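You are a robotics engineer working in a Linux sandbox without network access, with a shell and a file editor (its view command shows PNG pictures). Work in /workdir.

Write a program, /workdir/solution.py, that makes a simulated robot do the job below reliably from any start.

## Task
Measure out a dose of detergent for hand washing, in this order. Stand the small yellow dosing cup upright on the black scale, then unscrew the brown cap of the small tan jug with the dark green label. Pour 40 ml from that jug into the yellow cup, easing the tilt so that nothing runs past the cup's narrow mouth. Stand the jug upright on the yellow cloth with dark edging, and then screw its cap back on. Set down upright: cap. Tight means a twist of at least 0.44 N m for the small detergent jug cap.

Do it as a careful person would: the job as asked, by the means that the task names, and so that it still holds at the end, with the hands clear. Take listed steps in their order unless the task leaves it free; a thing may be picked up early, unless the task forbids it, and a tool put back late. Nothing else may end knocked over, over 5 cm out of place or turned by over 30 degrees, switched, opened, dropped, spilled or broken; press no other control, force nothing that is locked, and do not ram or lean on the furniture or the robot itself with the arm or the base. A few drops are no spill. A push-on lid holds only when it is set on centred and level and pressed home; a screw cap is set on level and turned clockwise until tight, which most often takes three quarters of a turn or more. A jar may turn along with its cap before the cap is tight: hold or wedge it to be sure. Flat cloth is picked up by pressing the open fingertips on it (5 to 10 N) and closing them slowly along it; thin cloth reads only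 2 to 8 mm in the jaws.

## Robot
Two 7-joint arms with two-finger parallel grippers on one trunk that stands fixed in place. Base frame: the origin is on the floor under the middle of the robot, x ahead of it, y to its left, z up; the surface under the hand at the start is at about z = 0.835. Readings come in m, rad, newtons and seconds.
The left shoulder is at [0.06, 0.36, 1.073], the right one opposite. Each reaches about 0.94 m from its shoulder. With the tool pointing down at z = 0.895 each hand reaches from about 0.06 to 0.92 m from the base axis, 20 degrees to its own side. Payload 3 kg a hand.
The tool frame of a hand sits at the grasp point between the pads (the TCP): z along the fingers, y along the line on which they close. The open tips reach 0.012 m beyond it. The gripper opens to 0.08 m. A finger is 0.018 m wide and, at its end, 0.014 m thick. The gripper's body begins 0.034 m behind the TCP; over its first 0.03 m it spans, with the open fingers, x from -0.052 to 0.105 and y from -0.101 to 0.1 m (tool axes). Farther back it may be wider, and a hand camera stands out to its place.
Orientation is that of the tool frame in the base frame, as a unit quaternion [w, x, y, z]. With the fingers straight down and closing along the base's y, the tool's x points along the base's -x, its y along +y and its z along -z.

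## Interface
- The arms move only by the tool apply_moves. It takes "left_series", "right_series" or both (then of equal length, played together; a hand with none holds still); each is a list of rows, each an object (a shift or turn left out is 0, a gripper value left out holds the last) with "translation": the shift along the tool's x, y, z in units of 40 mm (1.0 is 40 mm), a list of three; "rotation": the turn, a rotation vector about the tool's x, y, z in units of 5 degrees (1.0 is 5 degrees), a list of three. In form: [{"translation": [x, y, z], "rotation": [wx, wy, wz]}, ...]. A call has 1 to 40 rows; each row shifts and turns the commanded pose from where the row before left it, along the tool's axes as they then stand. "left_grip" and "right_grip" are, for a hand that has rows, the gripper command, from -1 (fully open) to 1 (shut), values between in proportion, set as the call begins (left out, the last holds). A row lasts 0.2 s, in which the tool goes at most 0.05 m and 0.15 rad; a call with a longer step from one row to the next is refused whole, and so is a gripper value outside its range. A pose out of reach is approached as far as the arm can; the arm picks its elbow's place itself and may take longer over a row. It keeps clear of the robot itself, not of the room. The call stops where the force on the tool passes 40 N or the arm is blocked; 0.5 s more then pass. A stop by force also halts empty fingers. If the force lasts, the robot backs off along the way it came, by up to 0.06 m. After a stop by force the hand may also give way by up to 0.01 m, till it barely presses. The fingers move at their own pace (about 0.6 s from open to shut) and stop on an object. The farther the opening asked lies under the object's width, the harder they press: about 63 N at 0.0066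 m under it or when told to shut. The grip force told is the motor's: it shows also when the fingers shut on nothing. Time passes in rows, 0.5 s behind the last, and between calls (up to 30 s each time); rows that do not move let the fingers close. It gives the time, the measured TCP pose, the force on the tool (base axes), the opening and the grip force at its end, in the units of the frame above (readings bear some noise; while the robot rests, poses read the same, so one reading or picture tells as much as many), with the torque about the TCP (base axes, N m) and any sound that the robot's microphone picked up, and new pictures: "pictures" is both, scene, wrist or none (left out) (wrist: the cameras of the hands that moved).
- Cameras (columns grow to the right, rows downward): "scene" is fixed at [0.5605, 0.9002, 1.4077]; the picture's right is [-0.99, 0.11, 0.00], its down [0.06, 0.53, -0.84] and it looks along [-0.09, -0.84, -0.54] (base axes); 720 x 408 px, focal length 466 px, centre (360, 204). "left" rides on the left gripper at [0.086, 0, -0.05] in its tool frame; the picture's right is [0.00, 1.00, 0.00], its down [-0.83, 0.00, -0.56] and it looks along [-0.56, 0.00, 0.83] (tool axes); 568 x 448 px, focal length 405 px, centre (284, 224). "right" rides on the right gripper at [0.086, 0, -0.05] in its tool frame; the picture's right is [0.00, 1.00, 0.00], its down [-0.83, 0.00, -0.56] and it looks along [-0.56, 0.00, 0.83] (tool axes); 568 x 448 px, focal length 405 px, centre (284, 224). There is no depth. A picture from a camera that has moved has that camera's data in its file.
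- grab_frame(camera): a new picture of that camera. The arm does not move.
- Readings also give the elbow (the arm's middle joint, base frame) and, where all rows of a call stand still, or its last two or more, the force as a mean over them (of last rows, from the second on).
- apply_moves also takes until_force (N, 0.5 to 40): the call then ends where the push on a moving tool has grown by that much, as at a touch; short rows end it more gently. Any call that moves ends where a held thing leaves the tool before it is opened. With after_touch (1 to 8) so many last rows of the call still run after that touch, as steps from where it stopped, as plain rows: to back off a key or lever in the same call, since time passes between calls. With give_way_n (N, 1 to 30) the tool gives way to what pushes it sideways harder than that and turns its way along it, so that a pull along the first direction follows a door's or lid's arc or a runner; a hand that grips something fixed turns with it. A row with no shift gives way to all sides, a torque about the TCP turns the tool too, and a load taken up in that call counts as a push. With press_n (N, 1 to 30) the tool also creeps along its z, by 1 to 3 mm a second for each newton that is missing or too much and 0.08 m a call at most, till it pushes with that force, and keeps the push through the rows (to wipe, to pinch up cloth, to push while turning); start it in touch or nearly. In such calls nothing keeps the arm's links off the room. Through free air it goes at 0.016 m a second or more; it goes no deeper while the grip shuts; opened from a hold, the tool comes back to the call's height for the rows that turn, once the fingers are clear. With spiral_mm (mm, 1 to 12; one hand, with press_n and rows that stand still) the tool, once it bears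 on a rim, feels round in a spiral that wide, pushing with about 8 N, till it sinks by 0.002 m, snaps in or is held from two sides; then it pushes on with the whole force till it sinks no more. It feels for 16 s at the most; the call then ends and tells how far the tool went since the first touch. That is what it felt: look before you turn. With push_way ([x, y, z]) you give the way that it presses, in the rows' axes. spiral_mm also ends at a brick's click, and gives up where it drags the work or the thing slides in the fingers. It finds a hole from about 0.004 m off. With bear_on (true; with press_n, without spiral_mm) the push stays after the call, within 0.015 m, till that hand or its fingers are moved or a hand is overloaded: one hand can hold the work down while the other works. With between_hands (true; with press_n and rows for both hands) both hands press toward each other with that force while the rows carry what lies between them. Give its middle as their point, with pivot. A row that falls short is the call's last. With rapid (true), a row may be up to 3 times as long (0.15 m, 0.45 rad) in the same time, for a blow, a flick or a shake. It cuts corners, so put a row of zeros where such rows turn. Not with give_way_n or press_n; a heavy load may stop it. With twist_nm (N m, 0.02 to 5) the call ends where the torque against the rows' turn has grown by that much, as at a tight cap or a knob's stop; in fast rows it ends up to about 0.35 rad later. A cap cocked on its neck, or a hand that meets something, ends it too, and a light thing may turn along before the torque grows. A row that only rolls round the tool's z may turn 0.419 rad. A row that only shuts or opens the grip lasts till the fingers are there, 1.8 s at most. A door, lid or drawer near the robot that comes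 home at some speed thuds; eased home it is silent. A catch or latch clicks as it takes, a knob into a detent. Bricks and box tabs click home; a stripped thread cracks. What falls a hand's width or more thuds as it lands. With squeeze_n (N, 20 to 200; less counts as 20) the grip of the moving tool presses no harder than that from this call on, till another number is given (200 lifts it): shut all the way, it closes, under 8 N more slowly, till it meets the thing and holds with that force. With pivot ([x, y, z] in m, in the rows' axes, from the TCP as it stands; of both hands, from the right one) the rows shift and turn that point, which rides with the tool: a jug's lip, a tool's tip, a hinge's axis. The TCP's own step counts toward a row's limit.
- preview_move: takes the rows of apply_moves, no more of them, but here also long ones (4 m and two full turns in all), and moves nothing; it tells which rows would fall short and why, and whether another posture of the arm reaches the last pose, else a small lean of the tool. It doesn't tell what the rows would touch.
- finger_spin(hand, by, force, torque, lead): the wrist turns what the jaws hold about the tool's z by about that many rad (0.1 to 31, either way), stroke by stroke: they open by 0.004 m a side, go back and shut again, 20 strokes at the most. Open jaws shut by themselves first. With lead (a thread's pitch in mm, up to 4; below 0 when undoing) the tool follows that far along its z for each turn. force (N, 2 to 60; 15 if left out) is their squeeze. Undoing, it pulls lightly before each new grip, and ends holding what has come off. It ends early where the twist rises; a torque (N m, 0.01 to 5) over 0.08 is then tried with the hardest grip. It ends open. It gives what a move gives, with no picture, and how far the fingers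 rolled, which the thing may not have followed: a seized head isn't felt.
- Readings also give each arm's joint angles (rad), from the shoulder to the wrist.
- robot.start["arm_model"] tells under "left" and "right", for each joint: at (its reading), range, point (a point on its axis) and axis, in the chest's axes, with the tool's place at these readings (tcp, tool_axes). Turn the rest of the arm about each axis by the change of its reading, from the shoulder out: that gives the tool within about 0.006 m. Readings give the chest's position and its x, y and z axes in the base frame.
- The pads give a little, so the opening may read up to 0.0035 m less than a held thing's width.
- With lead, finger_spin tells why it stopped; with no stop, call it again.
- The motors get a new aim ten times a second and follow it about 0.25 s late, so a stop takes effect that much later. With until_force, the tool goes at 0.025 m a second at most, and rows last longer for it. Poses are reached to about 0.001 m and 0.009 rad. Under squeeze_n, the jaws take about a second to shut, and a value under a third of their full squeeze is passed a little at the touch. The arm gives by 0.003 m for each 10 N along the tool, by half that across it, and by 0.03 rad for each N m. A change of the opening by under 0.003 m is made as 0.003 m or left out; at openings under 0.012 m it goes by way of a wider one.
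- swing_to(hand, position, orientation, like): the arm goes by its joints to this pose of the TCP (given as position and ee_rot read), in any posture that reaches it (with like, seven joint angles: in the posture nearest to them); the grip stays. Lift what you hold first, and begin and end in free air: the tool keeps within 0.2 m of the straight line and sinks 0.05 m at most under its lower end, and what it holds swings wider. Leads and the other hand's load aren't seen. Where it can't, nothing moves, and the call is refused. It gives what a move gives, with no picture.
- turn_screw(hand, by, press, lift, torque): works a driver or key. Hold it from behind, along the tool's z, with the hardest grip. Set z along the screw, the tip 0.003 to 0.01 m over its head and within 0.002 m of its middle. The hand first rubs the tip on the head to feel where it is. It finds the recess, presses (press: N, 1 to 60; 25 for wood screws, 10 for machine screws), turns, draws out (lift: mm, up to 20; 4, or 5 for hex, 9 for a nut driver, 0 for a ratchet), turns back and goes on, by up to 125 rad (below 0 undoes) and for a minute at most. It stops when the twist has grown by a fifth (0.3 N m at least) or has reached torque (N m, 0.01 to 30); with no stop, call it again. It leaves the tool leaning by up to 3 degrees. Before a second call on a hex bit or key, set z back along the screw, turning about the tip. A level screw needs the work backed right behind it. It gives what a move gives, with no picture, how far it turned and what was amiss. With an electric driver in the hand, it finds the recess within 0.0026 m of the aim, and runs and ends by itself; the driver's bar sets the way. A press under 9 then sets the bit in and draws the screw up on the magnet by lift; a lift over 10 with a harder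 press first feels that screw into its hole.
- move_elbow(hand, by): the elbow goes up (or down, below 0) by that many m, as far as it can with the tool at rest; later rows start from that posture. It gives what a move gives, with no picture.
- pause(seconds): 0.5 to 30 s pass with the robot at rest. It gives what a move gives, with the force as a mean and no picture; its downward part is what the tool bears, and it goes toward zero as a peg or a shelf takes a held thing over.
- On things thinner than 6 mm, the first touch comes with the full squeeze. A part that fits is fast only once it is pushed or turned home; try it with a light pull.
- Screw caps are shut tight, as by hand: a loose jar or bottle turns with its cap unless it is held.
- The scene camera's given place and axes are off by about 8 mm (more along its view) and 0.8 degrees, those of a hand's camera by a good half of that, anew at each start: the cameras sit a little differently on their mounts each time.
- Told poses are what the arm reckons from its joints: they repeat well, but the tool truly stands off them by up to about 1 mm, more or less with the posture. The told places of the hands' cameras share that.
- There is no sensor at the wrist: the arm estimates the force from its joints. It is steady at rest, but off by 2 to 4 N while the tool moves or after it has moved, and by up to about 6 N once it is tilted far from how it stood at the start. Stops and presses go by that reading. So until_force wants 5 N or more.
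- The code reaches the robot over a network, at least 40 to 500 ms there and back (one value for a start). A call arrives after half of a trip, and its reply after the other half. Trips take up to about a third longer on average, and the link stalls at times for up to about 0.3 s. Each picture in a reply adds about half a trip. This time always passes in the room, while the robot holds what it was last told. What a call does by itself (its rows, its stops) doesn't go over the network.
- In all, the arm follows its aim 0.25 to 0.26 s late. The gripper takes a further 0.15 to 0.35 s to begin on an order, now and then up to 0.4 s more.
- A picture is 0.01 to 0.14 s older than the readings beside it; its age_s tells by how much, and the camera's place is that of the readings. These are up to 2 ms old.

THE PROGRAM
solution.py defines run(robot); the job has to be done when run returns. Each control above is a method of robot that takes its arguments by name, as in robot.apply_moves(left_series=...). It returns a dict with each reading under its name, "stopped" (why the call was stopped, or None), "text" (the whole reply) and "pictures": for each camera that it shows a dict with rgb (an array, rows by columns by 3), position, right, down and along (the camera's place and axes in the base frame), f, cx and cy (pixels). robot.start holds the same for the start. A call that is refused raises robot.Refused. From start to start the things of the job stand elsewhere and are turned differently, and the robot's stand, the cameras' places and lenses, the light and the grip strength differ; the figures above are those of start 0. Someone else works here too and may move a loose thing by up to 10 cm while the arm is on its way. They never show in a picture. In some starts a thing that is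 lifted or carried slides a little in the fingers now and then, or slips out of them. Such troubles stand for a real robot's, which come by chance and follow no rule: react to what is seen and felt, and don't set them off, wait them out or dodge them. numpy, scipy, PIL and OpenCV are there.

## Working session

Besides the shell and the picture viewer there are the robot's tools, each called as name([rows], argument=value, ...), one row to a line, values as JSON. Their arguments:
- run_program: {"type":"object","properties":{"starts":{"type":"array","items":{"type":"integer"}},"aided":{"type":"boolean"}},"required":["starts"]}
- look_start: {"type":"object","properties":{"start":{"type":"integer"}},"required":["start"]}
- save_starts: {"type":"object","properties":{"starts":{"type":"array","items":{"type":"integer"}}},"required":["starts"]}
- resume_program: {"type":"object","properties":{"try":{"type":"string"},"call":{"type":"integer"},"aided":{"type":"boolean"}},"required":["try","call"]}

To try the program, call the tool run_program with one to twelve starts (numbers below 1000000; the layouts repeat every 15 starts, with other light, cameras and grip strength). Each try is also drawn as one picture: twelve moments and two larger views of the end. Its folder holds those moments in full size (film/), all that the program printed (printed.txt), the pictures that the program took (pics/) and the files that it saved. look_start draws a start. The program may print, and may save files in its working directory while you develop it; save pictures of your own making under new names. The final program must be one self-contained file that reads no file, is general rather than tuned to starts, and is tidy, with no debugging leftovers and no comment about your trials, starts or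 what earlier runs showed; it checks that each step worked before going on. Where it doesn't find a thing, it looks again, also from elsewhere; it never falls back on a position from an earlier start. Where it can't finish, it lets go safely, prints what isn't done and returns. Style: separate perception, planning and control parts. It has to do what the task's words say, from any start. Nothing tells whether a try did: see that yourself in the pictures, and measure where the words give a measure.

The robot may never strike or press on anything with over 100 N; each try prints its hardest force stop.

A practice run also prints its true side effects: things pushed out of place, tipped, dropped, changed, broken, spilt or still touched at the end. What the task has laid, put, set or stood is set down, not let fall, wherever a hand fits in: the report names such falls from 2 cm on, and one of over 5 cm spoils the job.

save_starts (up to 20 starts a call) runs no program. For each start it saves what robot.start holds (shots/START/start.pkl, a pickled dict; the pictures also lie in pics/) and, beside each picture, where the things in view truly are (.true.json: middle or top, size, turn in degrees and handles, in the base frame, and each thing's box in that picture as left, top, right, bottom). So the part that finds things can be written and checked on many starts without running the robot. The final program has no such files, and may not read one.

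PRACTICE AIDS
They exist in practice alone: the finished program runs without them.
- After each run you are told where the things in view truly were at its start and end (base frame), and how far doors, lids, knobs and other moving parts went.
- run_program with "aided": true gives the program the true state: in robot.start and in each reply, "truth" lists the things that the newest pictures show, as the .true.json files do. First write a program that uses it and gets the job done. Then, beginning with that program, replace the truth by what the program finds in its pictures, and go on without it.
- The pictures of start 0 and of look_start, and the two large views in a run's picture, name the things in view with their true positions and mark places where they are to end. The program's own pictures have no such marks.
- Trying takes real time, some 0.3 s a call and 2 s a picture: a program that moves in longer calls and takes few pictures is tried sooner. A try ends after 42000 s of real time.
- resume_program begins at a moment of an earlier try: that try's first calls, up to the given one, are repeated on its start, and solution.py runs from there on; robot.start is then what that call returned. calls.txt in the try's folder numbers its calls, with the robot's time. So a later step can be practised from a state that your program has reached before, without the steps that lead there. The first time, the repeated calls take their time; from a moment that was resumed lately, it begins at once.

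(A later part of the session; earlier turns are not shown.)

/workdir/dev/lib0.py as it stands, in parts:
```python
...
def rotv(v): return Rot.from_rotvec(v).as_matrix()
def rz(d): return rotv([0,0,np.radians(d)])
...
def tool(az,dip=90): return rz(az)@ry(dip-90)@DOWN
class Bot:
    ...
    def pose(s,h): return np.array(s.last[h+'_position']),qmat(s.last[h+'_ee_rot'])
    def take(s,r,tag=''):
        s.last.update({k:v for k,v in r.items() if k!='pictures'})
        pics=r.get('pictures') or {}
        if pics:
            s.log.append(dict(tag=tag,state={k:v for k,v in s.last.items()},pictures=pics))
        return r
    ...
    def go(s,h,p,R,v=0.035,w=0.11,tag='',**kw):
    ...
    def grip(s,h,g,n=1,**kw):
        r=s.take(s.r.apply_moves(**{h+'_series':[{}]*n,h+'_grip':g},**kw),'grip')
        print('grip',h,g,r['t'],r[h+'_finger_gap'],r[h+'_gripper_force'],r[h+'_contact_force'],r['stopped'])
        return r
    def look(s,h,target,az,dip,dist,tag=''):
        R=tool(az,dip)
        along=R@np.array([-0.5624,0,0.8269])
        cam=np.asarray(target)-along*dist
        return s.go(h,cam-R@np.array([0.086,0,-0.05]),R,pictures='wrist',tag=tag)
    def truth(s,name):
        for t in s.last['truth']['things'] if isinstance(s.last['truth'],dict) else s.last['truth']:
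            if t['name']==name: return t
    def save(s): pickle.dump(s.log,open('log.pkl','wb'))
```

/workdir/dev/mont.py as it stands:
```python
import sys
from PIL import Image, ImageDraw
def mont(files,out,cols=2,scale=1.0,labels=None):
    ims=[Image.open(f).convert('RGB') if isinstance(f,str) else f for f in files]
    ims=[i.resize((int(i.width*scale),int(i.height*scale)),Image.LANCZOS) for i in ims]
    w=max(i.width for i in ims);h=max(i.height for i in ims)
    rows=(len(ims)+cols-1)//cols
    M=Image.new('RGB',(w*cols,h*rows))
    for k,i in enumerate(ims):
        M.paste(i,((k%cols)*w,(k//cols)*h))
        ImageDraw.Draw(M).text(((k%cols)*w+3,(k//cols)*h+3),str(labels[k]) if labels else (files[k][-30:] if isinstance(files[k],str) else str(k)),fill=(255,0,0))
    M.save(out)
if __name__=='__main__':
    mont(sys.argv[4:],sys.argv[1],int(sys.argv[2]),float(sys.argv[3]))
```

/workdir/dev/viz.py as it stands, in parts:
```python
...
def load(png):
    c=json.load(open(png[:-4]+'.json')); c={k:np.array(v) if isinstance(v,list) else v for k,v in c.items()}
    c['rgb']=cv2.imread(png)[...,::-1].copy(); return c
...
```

View /workdir/view/a.png

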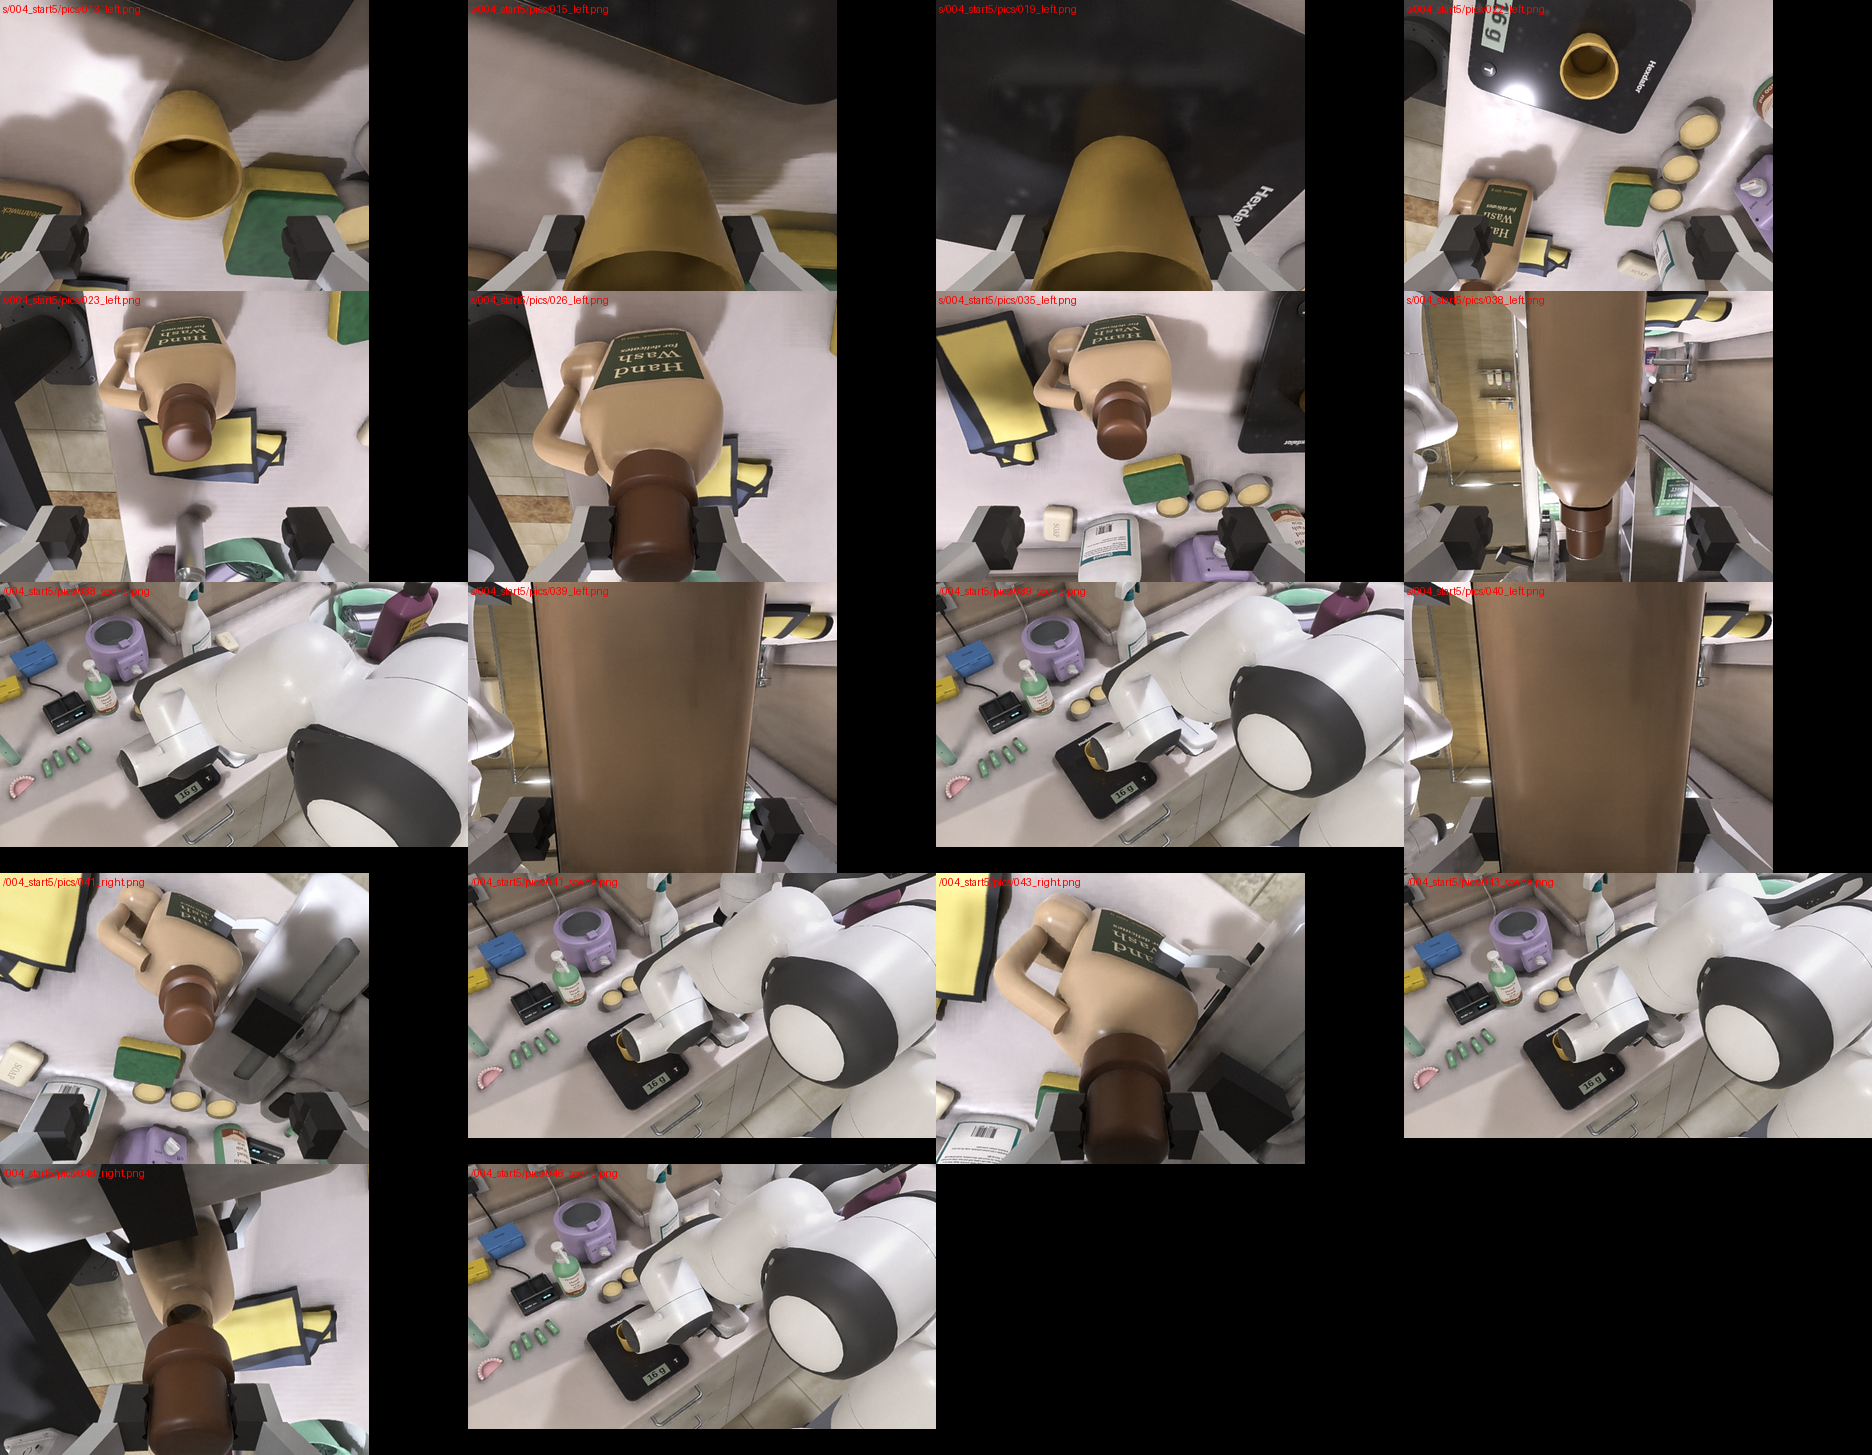

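```bash
cd /workdir/dev; cat > geo.py <<'E'
def jug_cloud():
    t=np.linspace(0,2*np.pi,40,endpoint=False)
    def ring(a,b,z,n=4,c=0): 
        r=(np.abs(np.cos(t)/a)**n+np.abs(np.sin(t)/b)**n)**(-1/n); return np.c_[c+r*np.cos(t),r*np.sin(t),np.full(40,z)]
    P=[ring(0.0405,0.031,z) for z in np.linspace(0,0.12,13)]+[ring(0.0405+(0.018-0.0405)*k,0.031+(0.018-0.031)*k,0.12+0.04*k,4-2*k) for k in (0.25,.5,.75,1)]+[ring(0.015,0.015,0.176,2)]
    P+=[ring(0.019,0.023,z,4,0.058) for z in (0,0.015,0.03,0.045)]+[ring(0.0075,0.0075,z,2,0.067) for z in np.linspace(0.05,0.12,8)]+[ring(0.01,0.0075,0.125+0.02*k,2,0.06-0.03*k) for k in (0,.5,1)]
    return np.vstack(P)
def box(lo,hi,s=0.012):
    return np.stack(np.meshgrid(*[np.linspace(a,b,max(2,int((b-a)/s)+1)) for a,b in zip(lo,hi)]),-1).reshape(-1,3)
def hand_cloud():
    return np.vstack([box([-0.032,-0.103,-0.105],[0.032,0.103,-0.034]),box([-0.052,-0.022,-0.09],[0,0.022,-0.034]),box([0.06,-0.02,-0.085],[0.11,0.02,-0.034]),box([-0.05,-0.05,-0.26],[0.05,0.05,-0.105])])
def lip_pose(psi,rel,th,cup,sc,grip,margin=0.008,back=0.008):
    d=rz(psi+rel)@[1,0,0]; RJ=rotv(np.cross([0,0,1],d)*np.radians(th))@rz(psi)
    lip=np.r_[0.013*np.cos(np.radians(rel)),0.013*np.sin(np.radians(rel)),0.176]
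    P=(np.vstack([jug_cloud(),grip[0]+hand_cloud()@grip[1].T])-lip)@RJ.T
    xy=np.asarray(cup)[:2]-back*d[:2]; Q=P[:,:2]+xy
    fl=np.full(len(P),0.835); fl[(np.abs(Q[:,0]-sc[0])<0.11+margin)&(np.abs(Q[:,1]-sc[1])<0.085+margin)]=0.853
    fl[np.linalg.norm(Q-np.asarray(cup)[:2],axis=1)<0.028+margin]=0.91
    z=(fl+margin-P[:,2]).max()
    o=np.r_[xy,z]-RJ@lip
    return z,(o+RJ@grip[0],RJ@grip[1])
GA=(np.array([-0.0175,0,0.103]),tool(0,20))
GB=(np.array([0.064,0,0.105]),tool(180,30))
E
python3 - <<'E'
from lib0 import *
exec(open('geo.py').read())
sc=[0.53,0.45];cup=[0.548,0.45]
for g,n,psi,rel in [(GB,'B',100,180),(GB,'B',90,180),(GA,'A',-90,0),(GA,'A',-110,45),(GA,'A',-110,60),(GA,'A',-130,75),(GA,'A',-130,90),(GA,'A',-50,-45),(GA,'A',-40,-60),(GA,'A',-20,-70)]:
    print(n,psi,rel,[round(1000*(lip_pose(psi,rel,th,cup,sc,g)[0]-0.91)) for th in range(30,100,5)])
E
```

```text
B 100 180 [117, 111, 96, 77, 67, 56, 45, 38, 27, 25, 23, 21, 19, 16]
B 90 180 [117, 111, 88, 77, 67, 56, 45, 38, 27, 25, 23, 21, 19, 16]
A -90 0 [179, 152, 136, 121, 110, 102, 94, 87, 61, 42, 40, 21, 19, 16]
A -110 45 [130, 126, 120, 113, 105, 93, 77, 61, 46, 36, 23, 21, 19, 17]
A -110 60 [124, 119, 112, 105, 96, 86, 75, 62, 45, 32, 23, 20, 18, 16]
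A -130 75 [117, 110, 103, 94, 84, 74, 62, 50, 43, 39, 34, 30, 28, 25]
A -130 90 [112, 105, 97, 88, 79, 77, 75, 71, 67, 58, 53, 47, 41, 40]
A -50 -45 [130, 126, 120, 113, 87, 77, 67, 55, 43, 30, 23, 21, 19, 17]
A -40 -60 [124, 119, 112, 105, 78, 68, 57, 45, 32, 25, 23, 20, 18, 16]
A -20 -70 [119, 113, 95, 80, 70, 60, 51, 47, 42, 36, 29, 24, 22, 19]
```

```bash
cd /workdir; cat >> dev/lib0.py <<'E'
    def path(s,h,poses,tag='',start=None,quiet=False,**kw):
        rows=[];cur=start or s.pose(h)
        for p,R in poses:
            rows+=s.rows(h,p,R,start=cur);cur=(p,R)
        while rows:
            a,rows=rows[:40],rows[40:]
            k=dict(kw)
            if rows: k.pop('pictures',None)
            r=s.take(s.r.apply_moves(**{h+'_series':a},**k),tag)
            if r['stopped']: print('STOP',r['stopped']); break
        q,Q=s.pose(h)
        if not quiet: print(tag,h,'t',r['t'],'err',np.round((q-p)*1000,1),np.round(np.degrees(Rot.from_matrix(Q@R.T).as_rotvec()),2),'F',r[h+'_contact_force'],'q',r[h+'_joint angles'],{k:v for k,v in r.items() if 'sound' in k or 'hear' in k})
        return r
    def grab(s,h,tag=''): return s.take(s.r.grab_frame(camera=h),tag)
ZT=0.835
def wrap(a): return (a+180)%360-180
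def show(b,*names):
    for n in names:
        t=b.truth(n)
        print('   truth',n,t and {k:v for k,v in t.items() if k not in('name','box','size','handles')})
E
cat > dev/e3.py <<'E'
def run(robot):
    b=Bot(robot)
    try:
        sc=np.array([0.53,0.45,0.844]);cup=np.array([0.548,0.451]);U=np.array([0.48,0.2])
        p,R=b.pose('right'); b.go('right',p+[0,0,0.04],R); b.go('right',[0.45,0.0,1.15],tool(60))
        b.go('right',[0.45,0.0,1.15],tool(20))
        p,R=b.pose('left'); b.go('left',p+[0,0,0.1],R,v=0.015); r=b.take(robot.pause(seconds=1)); print(r['left_contact_force'],r['left_torque'])
        psi,rel=-110,55
        f=lambda th:lip_pose(psi,rel,th,cup,sc,GA)[1]
        p,R=f(0); b.go('left',p,R,v=0.02)
        b.go('right',[U[0],U[1]-0.03,0.93],tool(20))
        b.go('right',[U[0],U[1]-0.03,0.86],tool(20),v=0.004,until_force=5)
        b.grip('right',-1)
        b.go('right',[U[0],U[1]-0.03,0.95],tool(20),pictures='wrist'); show(b,'small detergent jug cap')
        b.look('right',[0.50,0.45,0.93],80,70,0.36)
        b.path('left',[f(t) for t in np.arange(2,35.1,3)]); b.grab('right','35')
        prev=f(35)
        for th in np.arange(37,70,2):
            b.path('left',[f(th-1),f(th)],start=prev,tag=str(th)); prev=f(th); b.grab('right',str(th))
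        show(b,'small detergent jug','dosing cap')
        b.path('left',[f(t) for t in np.arange(66,0,-3)],start=prev); b.grab('right','end')
    finally: b.save()
E
cat dev/lib0.py dev/geo.py dev/e3.py > solution.py; tail -3 runs/004_start5/calls.txt
```

```text
35 59.9 s apply_moves
36 84.2 s finger_spin
37 86.4 s apply_moves
```

resume_program(try="004_start5", call=37, aided=true)

```text
start 5: the program ran to its end; ended at 129 s after 50 calls; force stops 0; side effects: small detergent is still touched; picture: runs/005_start5/film.png
truly, at the start (base frame, m): dosing cap middle [0.595, 0.305, 0.864], turned 22.0 degrees; powder scale pan top [0.548, 0.45, 0.853], turned -90.0 degrees; small detergent jug middle [0.487, 0.184, 0.923], turned -172.0 degrees; microfibre cloth middle [0.551, 0.03, 0.844], its own corners [[0.499, -0.021, 0.838], [0.665, 0.006, 0.841], [0.605, 0.101, 0.839], [0.441, 0.08, 0.838]], 45% lying open; small detergent jug cap middle [0.505, 0.186, 1.019], turned -172.0 degrees; spray can cap middle [0.522, -0.142, 0.968], turned 70.0 degrees; face mist nozzle middle [0.522, -0.142, 0.964], slid to -0.0 (shut 0.0, open 0.004); powder scale tare button middle [0.444, 0.395, 0.854], slid to -0.0 (shut 0.0, open 0.002); spray can middle [0.522, -0.142, 0.895], turned 70.0 degrees; powder scale middle [0.53, 0.45, 0.844], turned -90.0 degrees; hand wash bottle pump middle [0.79, 0.485, 0.996], slid to -0.0 (shut 0.0, open 0.013); spray bottle trigger middle [0.833, 0.136, 1.06], turned to -0.0 degrees (shut 0.0, open 20.0); wax tin middle [0.72, 0.41, 0.848], turned -90.0 degrees; sponge middle [0.69, 0.25, 0.851]; wax tin middle [0.732, 0.345, 0.848], turned -90.0 degrees
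truly, at the end (base frame, m): dosing cap middle [0.548, 0.451, 0.882], turned 22.0 degrees; powder scale pan top [0.548, 0.45, 0.853], turned -90.0 degrees; small detergent jug middle [0.528, 0.455, 1.008], turned -109.0 degrees; microfibre cloth middle [0.551, 0.03, 0.844], its own corners [[0.499, -0.021, 0.838], [0.665, 0.006, 0.841], [0.605, 0.101, 0.839], [0.441, 0.08, 0.838]], 45% lying open; powder scale middle [0.53, 0.45, 0.844], turned -90.0 degrees; powder scale tare button middle [0.444, 0.395, 0.854], slid to -0.0 (shut 0.0, open 0.002); hand wash bottle pump middle [0.79, 0.485, 0.996], slid to -0.0 (shut 0.0, open 0.013); small detergent jug cap middle [0.474, 0.154, 0.856], turned 2.0 degrees; wax tin middle [0.72, 0.41, 0.848], turned -90.0 degrees; penlight battery middle [0.718, 0.587, 0.842], turned 9.0 degrees; penlight battery middle [0.71, 0.62, 0.842], turned 4.0 degrees; hand wash bottle middle [0.8, 0.485, 0.902], turned -90.0 degrees; wax tin middle [0.732, 0.345, 0.848], turned -90.0 degrees; penlight battery middle [0.718, 0.653, 0.842], turned -1.0 degrees; penlight battery middle [0.71, 0.684, 0.842], turned -6.0 degrees; sponge middle [0.69, 0.25, 0.851]
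truly, parts that move: face mist nozzle slides from 0 (shut) to 4 (open) mm: -0 at the start, -0 to -0 on the way, -0 at the end; powder scale tare button slides from 0 (shut) to 2 (open) mm: -0 at the start, -0 to -0 on the way, -0 at the end; hand wash bottle pump slides from 0 (shut) to 13 (open) mm: -0 at the start, -0 to -0 on the way, -0 at the end; spray bottle trigger turns from 0 (shut) to 20 (open) degrees: -0 at the start, -0 to -0 on the way, -0 at the end; wax warmer dial turns from 0 (shut) to 120 (open) degrees: 0 at the start, 0 to 0 on the way, 0 at the end
2.058, -2.457] {}
39 left t 108.0 err [0.8 0.  0.3] [-0.17  0.2  -0.64] F [-1.2, -1.0, -5.5] q [0.325, 0.719, -1.009, 1.667, 0.656, 2.061, -2.443] {}
41 left t 109.1 err [ 0.2 -0.1 -0. ] [ 0.15  0.3  -0.47] F [-2.0, 0.2, -5.9] q [0.339, 0.721, -1.018, 1.669, 0.641, 2.053, -2.419] {}
43 left t 110.1 err [ 0.6 -0.4  0.1] [ 0.08  0.04 -0.32] F [-1.1, -0.6, -5.5] q [0.358, 0.737, -1.042, 1.667, 0.635, 2.054, -2.409] {}
45 left t 111.2 err [-0.   0.1  0.1] [ 0.18  0.01 -0.39] F [-0.7, 0.2, -5.9] q [0.368, 0.742, -1.047, 1.667, 0.623, 2.046, -2.391] {}
47 left t 112.3 err [ 0.2  0.4 -0.1] [ 0.13  0.02 -0.34] F [-1.5, 0.2, -6.0] q [0.377, 0.747, -1.052, 1.665, 0.607, 2.04, -2.372] {}
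49 left t 113.4 err [ 0.4  0.2 -0.2] [ 0.15  0.05 -0.41] F [-1.1, -1.6, -4.8] q [0.384, 0.754, -1.058, 1.662, 0.595, 2.037, -2.353] {}
51 left t 114.5 err [ 0.8  0.6 -0.1] [ 0.18  0.04 -0.29] F [-0.5, -0.2, -6.1] q [0.393, 0.763, -1.061, 1.658, 0.581, 2.033, -2.332] {}
53 left t 115.5 err [0.1 0.  0.3] [ 0.02 -0.02 -0.26] F [-1.1, 0.0, -4.9] q [0.403, 0.766, -1.066, 1.66, 0.569, 2.028, -2.313] {}
55 left t 116.6 err [0.3 0.2 0.2] [-0.07 -0.2  -0.32] F [-1.0, -0.5, -6.2] q [0.41, 0.775, -1.07, 1.658, 0.557, 2.023, -2.295] {}
57 left t 117.7 err [0.9 0.2 0.1] [ 0.11 -0.02 -0.21] F [-0.6, -0.1, -5.0] q [0.417, 0.784, -1.072, 1.655, 0.545, 2.019, -2.272] {}
59 left t 118.8 err [ 0.4  0.1 -0. ] [-0.01  0.49 -0.32] F [-0.2, -0.7, -6.7] q [0.428, 0.81, -1.086, 1.644, 0.539, 2.03, -2.26] {}
61 left t 119.8 err [ 0.8 -0.   0.1] [-0.04  0.19 -0.19] F [-1.9, 0.1, -3.8] q [0.435, 0.815, -1.089, 1.644, 0.529, 2.025, -2.241] {}
63 left t 120.9 err [0.3 0.3 0. ] [-0.15  0.11 -0.15] F [-1.2, 0.1, -5.5] q [0.442, 0.826, -1.091, 1.642, 0.518, 2.019, -2.224] {}
65 left t 122.0 err [0.4 0.5 0.1] [-0.12  0.05 -0.18] F [-0.9, -1.2, -4.3] q [0.447, 0.838, -1.089, 1.644, 0.51, 2.009, -2.204] {}
67 left t 123.1 err [ 0.3 -0.2 -0.3] [-0.07  0.04 -0.13] F [-0.8, -0.2, -5.6] q [0.454, 0.852, -1.087, 1.642, 0.501, 2.002, -2.183] {}
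69 left t 124.2 err [ 0.5  0.3 -0.3] [-0.19 -0.04 -0.1 ] F [-1.7, 0.5, -5.5] q [0.468, 0.878, -1.107, 1.637, 0.503, 2.007, -2.178] {}
   truth small detergent jug {'centre': [0.485, 0.518, 0.932], 'yaw': -132.0, 'tilt': 70, 'foot_top_z': [0.845, 1.018]}
   truth dosing cap {'centre': [0.548, 0.451, 0.882], 'yaw': 22.0, 'tilt': 0, 'foot_top_z': [0.853, 0.91]}
 left t 129.2 err [ 0.2 -0.2  0.4] [ 0.05  0.37 -0.15] F [-2.6, 0.0, -5.9] q [0.14, 0.646, -0.86, 1.663, 0.92, 2.227, -2.73] {}
```

```bash
cd /workdir; cut -c1-200 runs/005_start5/printed.txt | head -14; F=($(ls runs/005_start5/pics/*right.png)); echo ${#F[@]}; python3 dev/mont.py view/a.png 3 0.9 ${F[@]: -13:1} ${F[@]: -9:1} ${F[@]: -6:1} ${F[@]: -4:1} ${F[@]: -2:2}
```

```text
 right t 87.4 err [-0.1  0.5  0.6] [0.09 0.07 0.  ] F [0.3, -0.8, 2.3] T [0.09, 0.06, -0.01] gap 0.0296 q [0.319, 0.642, 0.897, 1.285, -0.492, 1.435, -3.372]
 right t 89.6 err [ 23.4 155.4 -32.5] [  -0.   -0. -125.] F [0.5, -1.0, 1.5] T [0.18, 0.01, 0.03] gap 0.0296 q [0.07, 1.468, 2.047, 1.407, -1.541, 2.056, -3.639]
 right t 90.4 err [ 22.9 155.9 -32.5] [  0.   0. -85.] F [0.2, -1.1, 1.5] T [0.2, 0.0, -0.02] gap 0.0296 q [0.072, 1.468, 2.047, 1.407, -1.541, 2.056, -3.639]
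 left t 92.4 err [-0.7  0.3 -0.9] [0.13 0.01 0.  ] F [-3.0, 0.4, -8.5] T [0.13, -0.46, 0.39] gap 0.0608 q [0.695, -0.244, -0.738, 2.595, 1.25, 1.157, -2.344]
[-2.4, 0.8, -9.3] [0.13, -0.38, 0.26]
 left t 97.4 err [0.6 0.3 0.4] [-0.17  0.09  0.08] F [-3.4, -0.6, -5.8] T [-0.12, -0.58, 0.38] gap 0.0608 q [0.124, 0.653, -0.845, 1.669, 0.949, 2.236, -2.765]
 right t 98.1 err [ -7.3 -14.2 187.4] [  0.   0. -85.] F [0.9, 0.1, 1.4] T [-0.03, -0.08, 0.14] gap 0.0296 q [0.07, 1.468, 2.046, 1.407, -1.539, 2.054, -3.639]
 right t 99.7 err [ -6.5 -15.3 254.9] [-2.0e-02  1.2e-01 -8.5e+01] F [0.6, 0.3, 1.9] T [-0.04, -0.09, -0.01] gap 0.0296 q [0.063, 1.471, 2.044, 1.415, -1.539, 2.053, -3.637]
grip right -1 101.2 0.0802 0.1 [0.6, 0.4, 1.8] None
 right t 102.0 err [ -6.4 -15.1 164.9] [-2.000e-02  1.200e-01 -8.484e+01] F [0.7, 0.5, 1.7] T [-0.11, 0.02, -0.09] gap 0.0802 q [0.065, 1.47, 2.042, 1.414, -1.538, 2.051, -3.641]
   truth small detergent jug cap {'centre': [0.474, 0.154, 0.856], 'yaw': 2.0, 'tilt': 0, 'foot_top_z': [0.835, 0.877]}
 right t 102.8 err [   7.3 -103.9   -8. ] [  -3.7    26.23 -142.98] F [0.7, 0.4, 1.8] T [-0.1, 0.02, -0.09] gap 0.0802 q [0.065, 1.47, 2.042, 1.414, -1.538, 2.051, -3.641]
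 left t 105.8 err [-0.1  0.2 -0. ] [ 0.1  -0.16 -0.2 ] F [-1.9, -1.2, -5.6] q [0.312, 0.707, -1.002, 1.681, 0.688, 2.061, -2.482] {}
37 left t 106.9 err [ 0.4  0.1 -0. ] [ 0.32  0.02 -0.31] F [-2.2, -2.0, -5.6] q [0.323, 0.712, -1.009, 1.676, 0.672, 2.058, -2.457] {}
22
```

View /workdir/view/a.png

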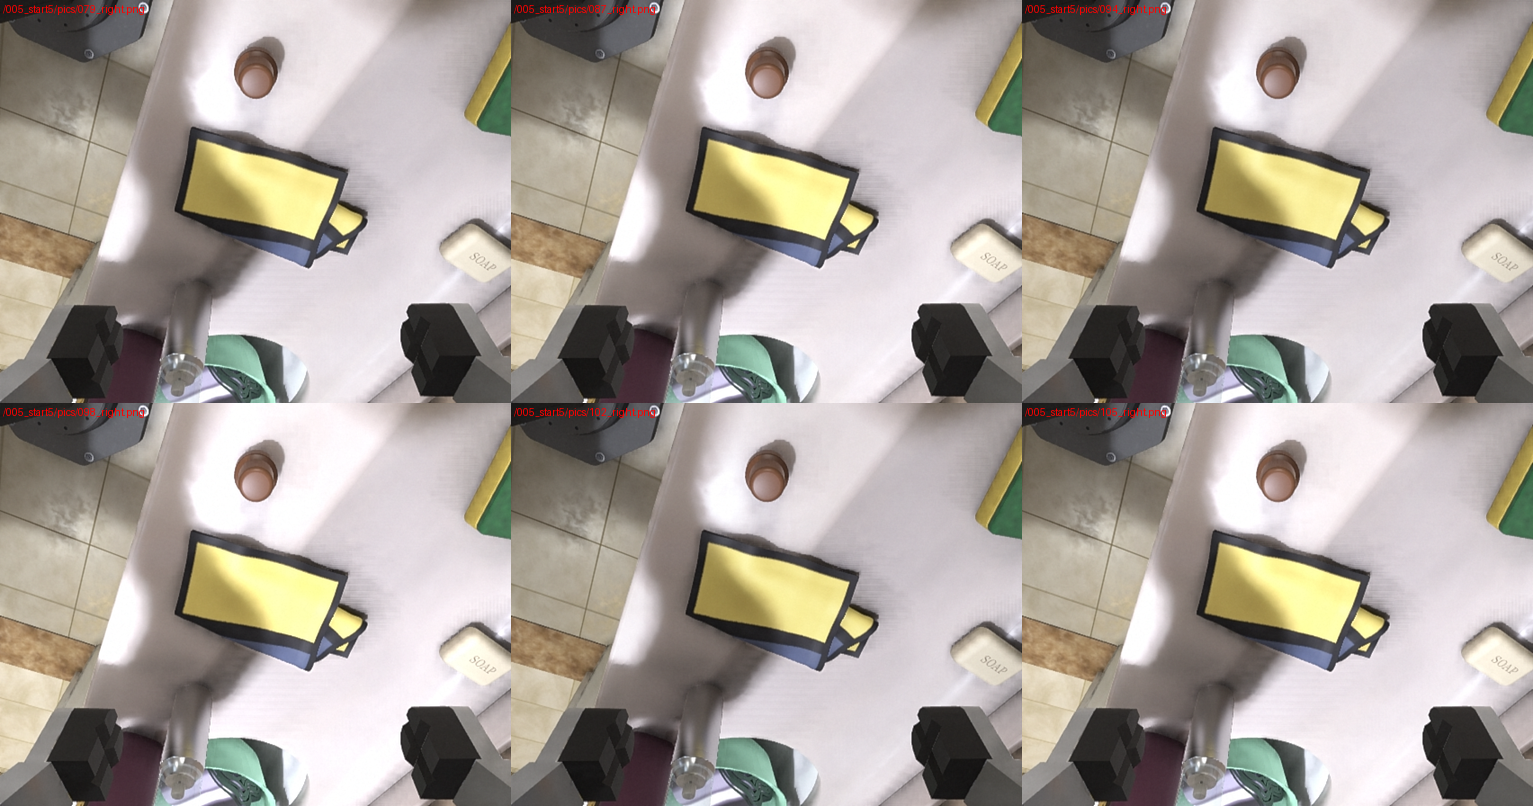

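```bash
cd /workdir; cat >> dev/lib0.py <<'E'
def unwind(b,h,q7=0.5):
    p,R=b.pose(h); d=q7-b.last[h+'_joint angles'][6]
    b.path(h,[(p,R@rotv([0,0,d*k/4])) for k in (1,2,3,4)],tag='unwind')
E
sed -i "s/b.go('right',p+\[0,0,0.04\],R); b.go('right',\[0.45,0.0,1.15\],tool(60))/b.go('right',p+[0,0,0.04],R); b.go('right',[0.45,0.1,1.15],R); unwind(b,'right')/; s/np.arange(37,70,2)/np.arange(51,78,2)/; s/np.arange(2,35.1,3)/np.arange(1,49.1,3)/; s/prev=f(35)/prev=f(49)/; s/np.arange(66,0,-3)/np.arange(75,0,-3)/" dev/e3.py; cat dev/lib0.py dev/geo.py dev/e3.py > solution.py
```

```text
(no output)
```

View /workdir/runs/005_start5/film.png

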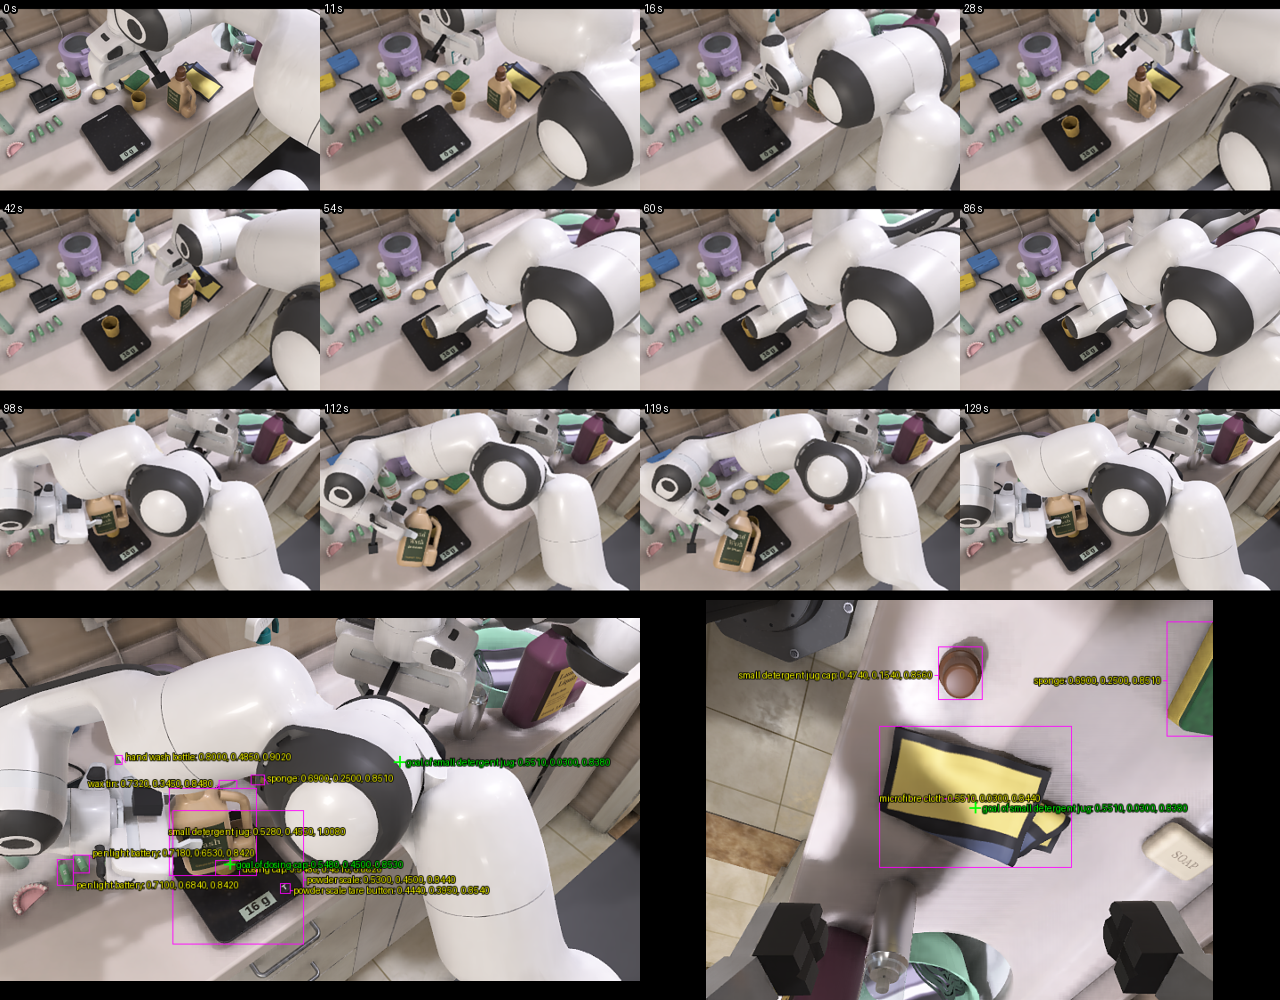

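```bash
cd /workdir; sed -i "s/np.arange(51,78,2)/np.arange(72,91,2)/; s/np.arange(1,49.1,3)/np.arange(1,70.1,3)/; s/prev=f(49)/prev=f(70)/; s/np.arange(75,0,-3)/np.arange(87,0,-3)/" dev/e3.py; cat dev/lib0.py dev/geo.py dev/e3.py > solution.py
```

```text
(no output)
```

resume_program(try="004_start5", call=37, aided=true)

```text
start 5: the program ran to its end; ended at 140 s after 36 calls; force stops 0; side effects: spilled 35 ml or g; small detergent is still touched; something was spilt; picture: runs/006_start5/film.png
truly, at the start (base frame, m): dosing cap middle [0.595, 0.305, 0.864], turned 22.0 degrees; powder scale pan top [0.548, 0.45, 0.853], turned -90.0 degrees; small detergent jug middle [0.487, 0.184, 0.923], turned -172.0 degrees; microfibre cloth middle [0.551, 0.03, 0.844], its own corners [[0.499, -0.021, 0.838], [0.665, 0.006, 0.841], [0.605, 0.101, 0.839], [0.441, 0.08, 0.838]], 45% lying open; small detergent jug cap middle [0.505, 0.186, 1.019], turned -172.0 degrees; spray can cap middle [0.522, -0.142, 0.968], turned 70.0 degrees; face mist nozzle middle [0.522, -0.142, 0.964], slid to -0.0 (shut 0.0, open 0.004); powder scale tare button middle [0.444, 0.395, 0.854], slid to -0.0 (shut 0.0, open 0.002); spray can middle [0.522, -0.142, 0.895], turned 70.0 degrees; powder scale middle [0.53, 0.45, 0.844], turned -90.0 degrees; hand wash bottle pump middle [0.79, 0.485, 0.996], slid to -0.0 (shut 0.0, open 0.013); spray bottle trigger middle [0.833, 0.136, 1.06], turned to -0.0 degrees (shut 0.0, open 20.0); wax tin middle [0.72, 0.41, 0.848], turned -90.0 degrees; sponge middle [0.69, 0.25, 0.851]; wax tin middle [0.732, 0.345, 0.848], turned -90.0 degrees
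truly, at the end (base frame, m): dosing cap middle [0.548, 0.451, 0.882], turned 22.0 degrees; powder scale pan top [0.548, 0.45, 0.853], turned -90.0 degrees; small detergent jug middle [0.529, 0.455, 1.008], turned -109.0 degrees; microfibre cloth middle [0.551, 0.03, 0.844], its own corners [[0.499, -0.021, 0.838], [0.665, 0.006, 0.841], [0.605, 0.101, 0.839], [0.441, 0.08, 0.838]], 45% lying open; powder scale middle [0.53, 0.45, 0.844], turned -90.0 degrees; powder scale tare button middle [0.444, 0.395, 0.854], slid to -0.0 (shut 0.0, open 0.002); hand wash bottle pump middle [0.79, 0.485, 0.996], slid to -0.0 (shut 0.0, open 0.013); wax tin middle [0.72, 0.41, 0.848], turned -90.0 degrees; penlight battery middle [0.718, 0.587, 0.842], turned 9.0 degrees; penlight battery middle [0.71, 0.62, 0.842], turned 4.0 degrees; hand wash bottle middle [0.8, 0.485, 0.902], turned -90.0 degrees; wax tin middle [0.732, 0.345, 0.848], turned -90.0 degrees; penlight battery middle [0.718, 0.653, 0.842], turned -1.0 degrees; penlight battery middle [0.71, 0.684, 0.842], turned -6.0 degrees; sponge middle [0.69, 0.25, 0.851]; electric toothbrush head middle [0.772, 0.74, 1.053], turned to -40.0 degrees (shut -40.0, open 40.0)
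truly, parts that move: face mist nozzle slides from 0 (shut) to 4 (open) mm: -0 at the start, -0 to -0 on the way, -0 at the end; powder scale tare button slides from 0 (shut) to 2 (open) mm: -0 at the start, -0 to -0 on the way, -0 at the end; hand wash bottle pump slides from 0 (shut) to 13 (open) mm: -0 at the start, -0 to -0 on the way, -0 at the end; spray bottle trigger turns from 0 (shut) to 20 (open) degrees: -0 at the start, -0 to -0 on the way, -0 at the end; wax warmer dial turns from 0 (shut) to 120 (open) degrees: 0 at the start, 0 to 0 on the way, 0 at the end; electric toothbrush power button slides from 0 (shut) to 2 (open) mm: -0 at the start, -0 to -0 on the way, -0 at the end; electric toothbrush head turns from -40 (shut) to 40 (open) degrees: -40 at the start, -40 to -40 on the way, -40 at the end
row's line, as far along as the tool got
 right t 111.8 err [0.6 0.  7. ] [-0.25  0.07  0.17] F [1.9, -0.3, 1.8] T [0.07, 0.03, 0.05] gap 0.0293 q [0.475, 0.705, 0.496, 1.679, -0.417, 0.869, 0.794]
grip right -1 113.2 0.0802 0.1 [1.9, -0.8, 1.7] None
 right t 114.4 err [-0.6  0.2  0. ] [-0.15  0.21  0.17] F [1.2, -0.7, 1.0] T [0.07, -0.03, 0.11] gap 0.0802 q [0.447, 0.578, 0.541, 1.658, -0.34, 1.004, 0.75]
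   truth small detergent jug cap {'centre': [0.48, 0.169, 0.856], 'yaw': 88.0, 'tilt': 0, 'foot_top_z': [0.835, 0.877]}
 right t 117.0 err [ 1.  -0.9  0.4] [ 0.19 -0.27 -0.27] F [-1.0, -1.4, 1.6] T [0.09, -0.1, -0.18] gap 0.0802 q [0.321, 0.538, 0.826, 1.473, -0.316, 0.962, -0.248]
 left t 122.4 err [0.2 0.7 0.5] [-0.1  -0.06 -0.15] F [-0.7, 0.1, -4.0] q [0.295, 0.695, -0.831, 1.651, 0.34, 1.927, -2.009] {}
72 left t 123.5 err [-0.  -0.1 -0.6] [-0.03 -0.03 -0.02] F [0.1, -0.2, -5.3] q [0.283, 0.691, -0.803, 1.655, 0.318, 1.915, -1.97] {}
74 left t 124.6 err [ 0.5  0.2 -0.2] [-0.04 -0.07 -0.11] F [-0.5, -0.3, -5.3] q [0.288, 0.707, -0.803, 1.648, 0.309, 1.911, -1.95] {}
76 left t 125.6 err [-0.   0.6  0.4] [ 0.05  0.06 -0.09] F [-0.9, 0.3, -5.7] q [0.248, 0.686, -0.74, 1.646, 0.265, 1.904, -1.895] {}
78 left t 126.7 err [0.1 0.6 0.4] [ 0.02  0.1  -0.16] F [-0.5, -0.5, -5.6] q [0.253, 0.698, -0.742, 1.639, 0.255, 1.908, -1.874] {}
80 left t 127.8 err [0.1 0.3 0.3] [-0.11 -0.17  0.01] F [-0.3, 0.2, -5.4] q [0.26, 0.707, -0.744, 1.632, 0.244, 1.913, -1.852] {}
82 left t 128.9 err [0.  0.3 0.2] [-0.03 -0.16 -0.02] F [-0.5, 0.7, -4.4] q [0.225, 0.688, -0.688, 1.625, 0.202, 1.915, -1.798] {}
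84 left t 130.0 err [-0.1  0.1 -0. ] [ 0.09 -0.17  0.02] F [-1.0, 0.2, -5.0] q [0.234, 0.693, -0.691, 1.618, 0.19, 1.925, -1.775] {}
86 left t 131.1 err [ 0.3 -0.  -0.3] [0.07 0.3  0.13] F [-0.4, 0.5, -4.6] q [0.237, 0.709, -0.693, 1.599, 0.178, 1.948, -1.752] {}
88 left t 132.1 err [ 0.6 -0.8  0.7] [-0.1   0.07  0.09] F [-0.7, 0.5, -4.1] q [0.223, 0.703, -0.667, 1.59, 0.155, 1.958, -1.717] {}
90 left t 133.2 err [0.1 0.1 0.9] [-0.06  0.18  0.19] F [-1.5, 0.4, -3.5] q [0.23, 0.712, -0.672, 1.58, 0.141, 1.97, -1.695] {}
   truth small detergent jug {'centre': [0.482, 0.521, 0.932], 'yaw': -145.0, 'tilt': 90, 'foot_top_z': [0.872, 0.991]}
   truth dosing cap {'centre': [0.548, 0.451, 0.882], 'yaw': 22.0, 'tilt': 0, 'foot_top_z': [0.853, 0.91]}
 left t 139.8 err [ 0.6 -0.1  0.2] [-0.05  0.18 -0.  ] F [-2.3, -0.5, -5.1] q [-0.168, 0.508, -0.452, 1.689, 0.785, 2.082, -2.616] {}
```

```bash
cd /workdir; F=($(ls runs/006_start5/pics/*right.png)); echo ${#F[@]}; python3 dev/mont.py view/a.png 3 0.9 ${F[@]: -10:9}
```

```text
15
```

View /workdir/view/a.png

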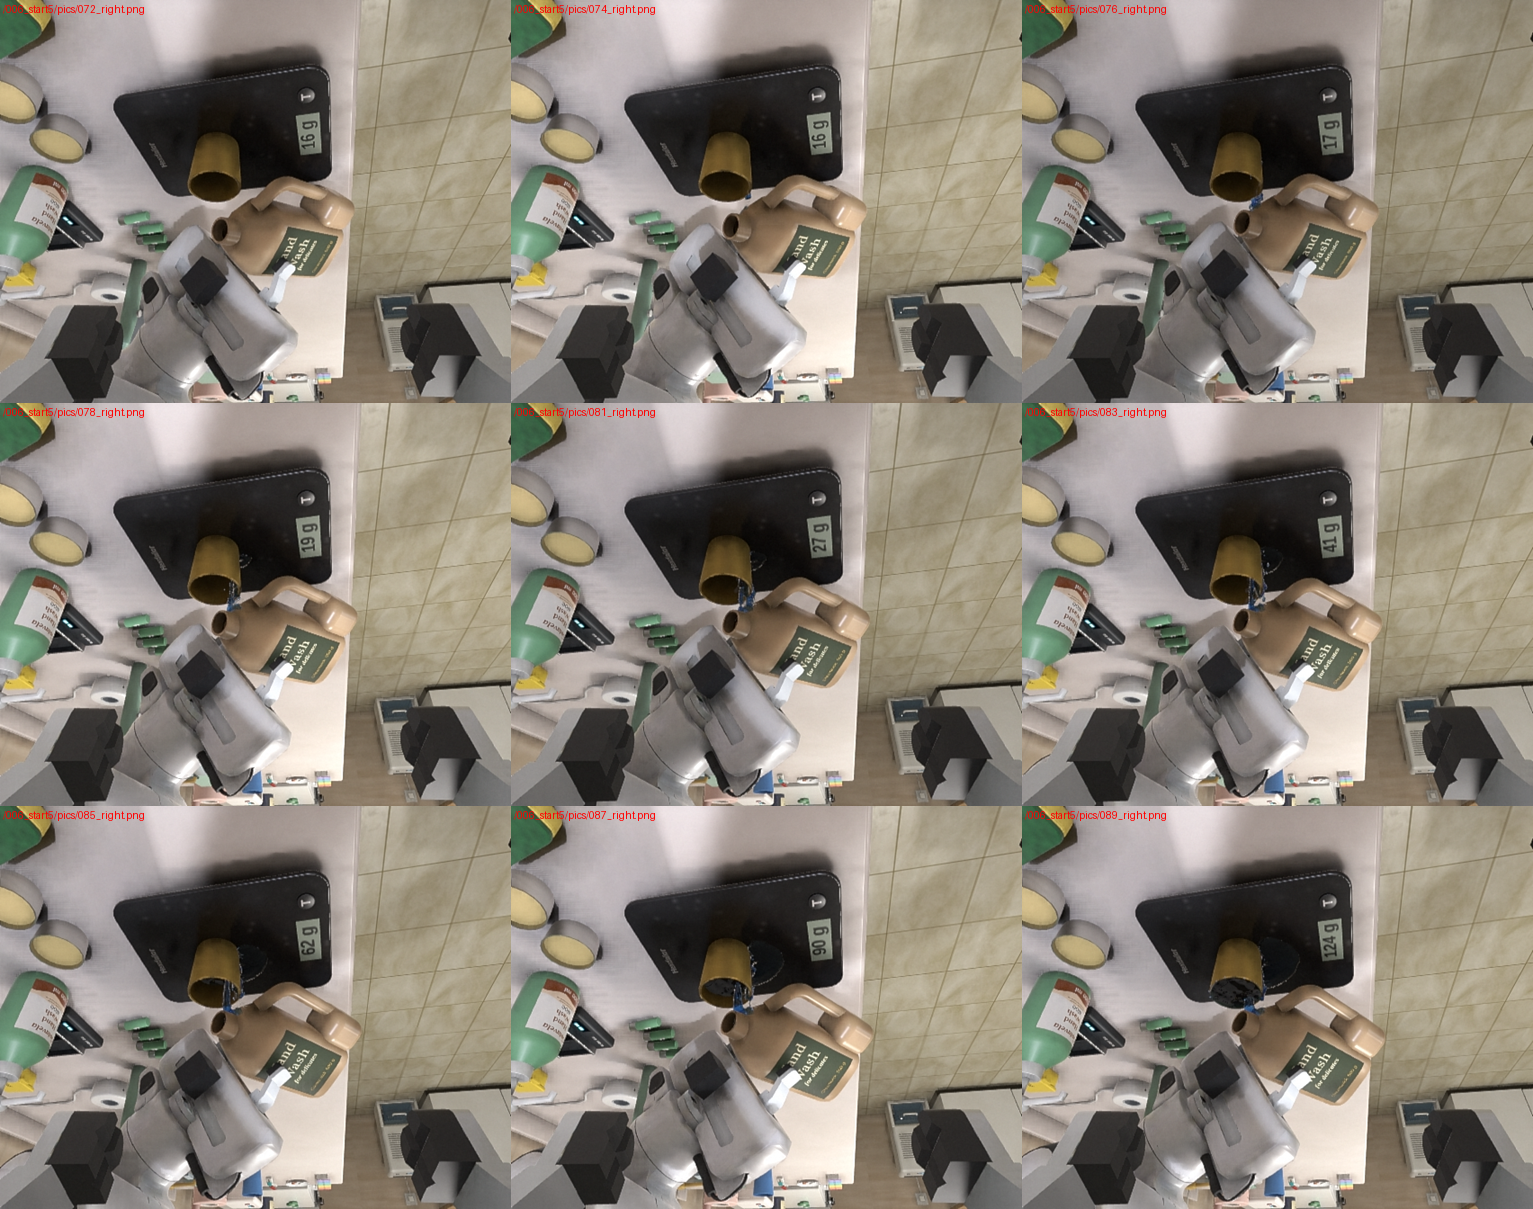

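```bash
cd /workdir
cd dev; python3 - <<'E'
from viz import *
from lib0 import *
L=pickle.load(open('../runs/006_start5/log.pkl','rb'))
ims=[]
for e in L:
    if e['tag'] in('76','78','80','82','84','86','88','90'):
        c=e['pictures']['right']; d=rz(-55)@[1,0,0]
        im=c['rgb'][130:290,190:330]; im=cv2.resize(im,None,fx=3,fy=3,interpolation=cv2.INTER_CUBIC)
        im=(255*(im/255.)**0.65).astype(np.uint8)
        ims.append(im[::-1,::-1])
save('../view/a.png',np.vstack([np.hstack(ims[:4]),np.hstack(ims[4:])]))
E
```

```text
(no output)
```

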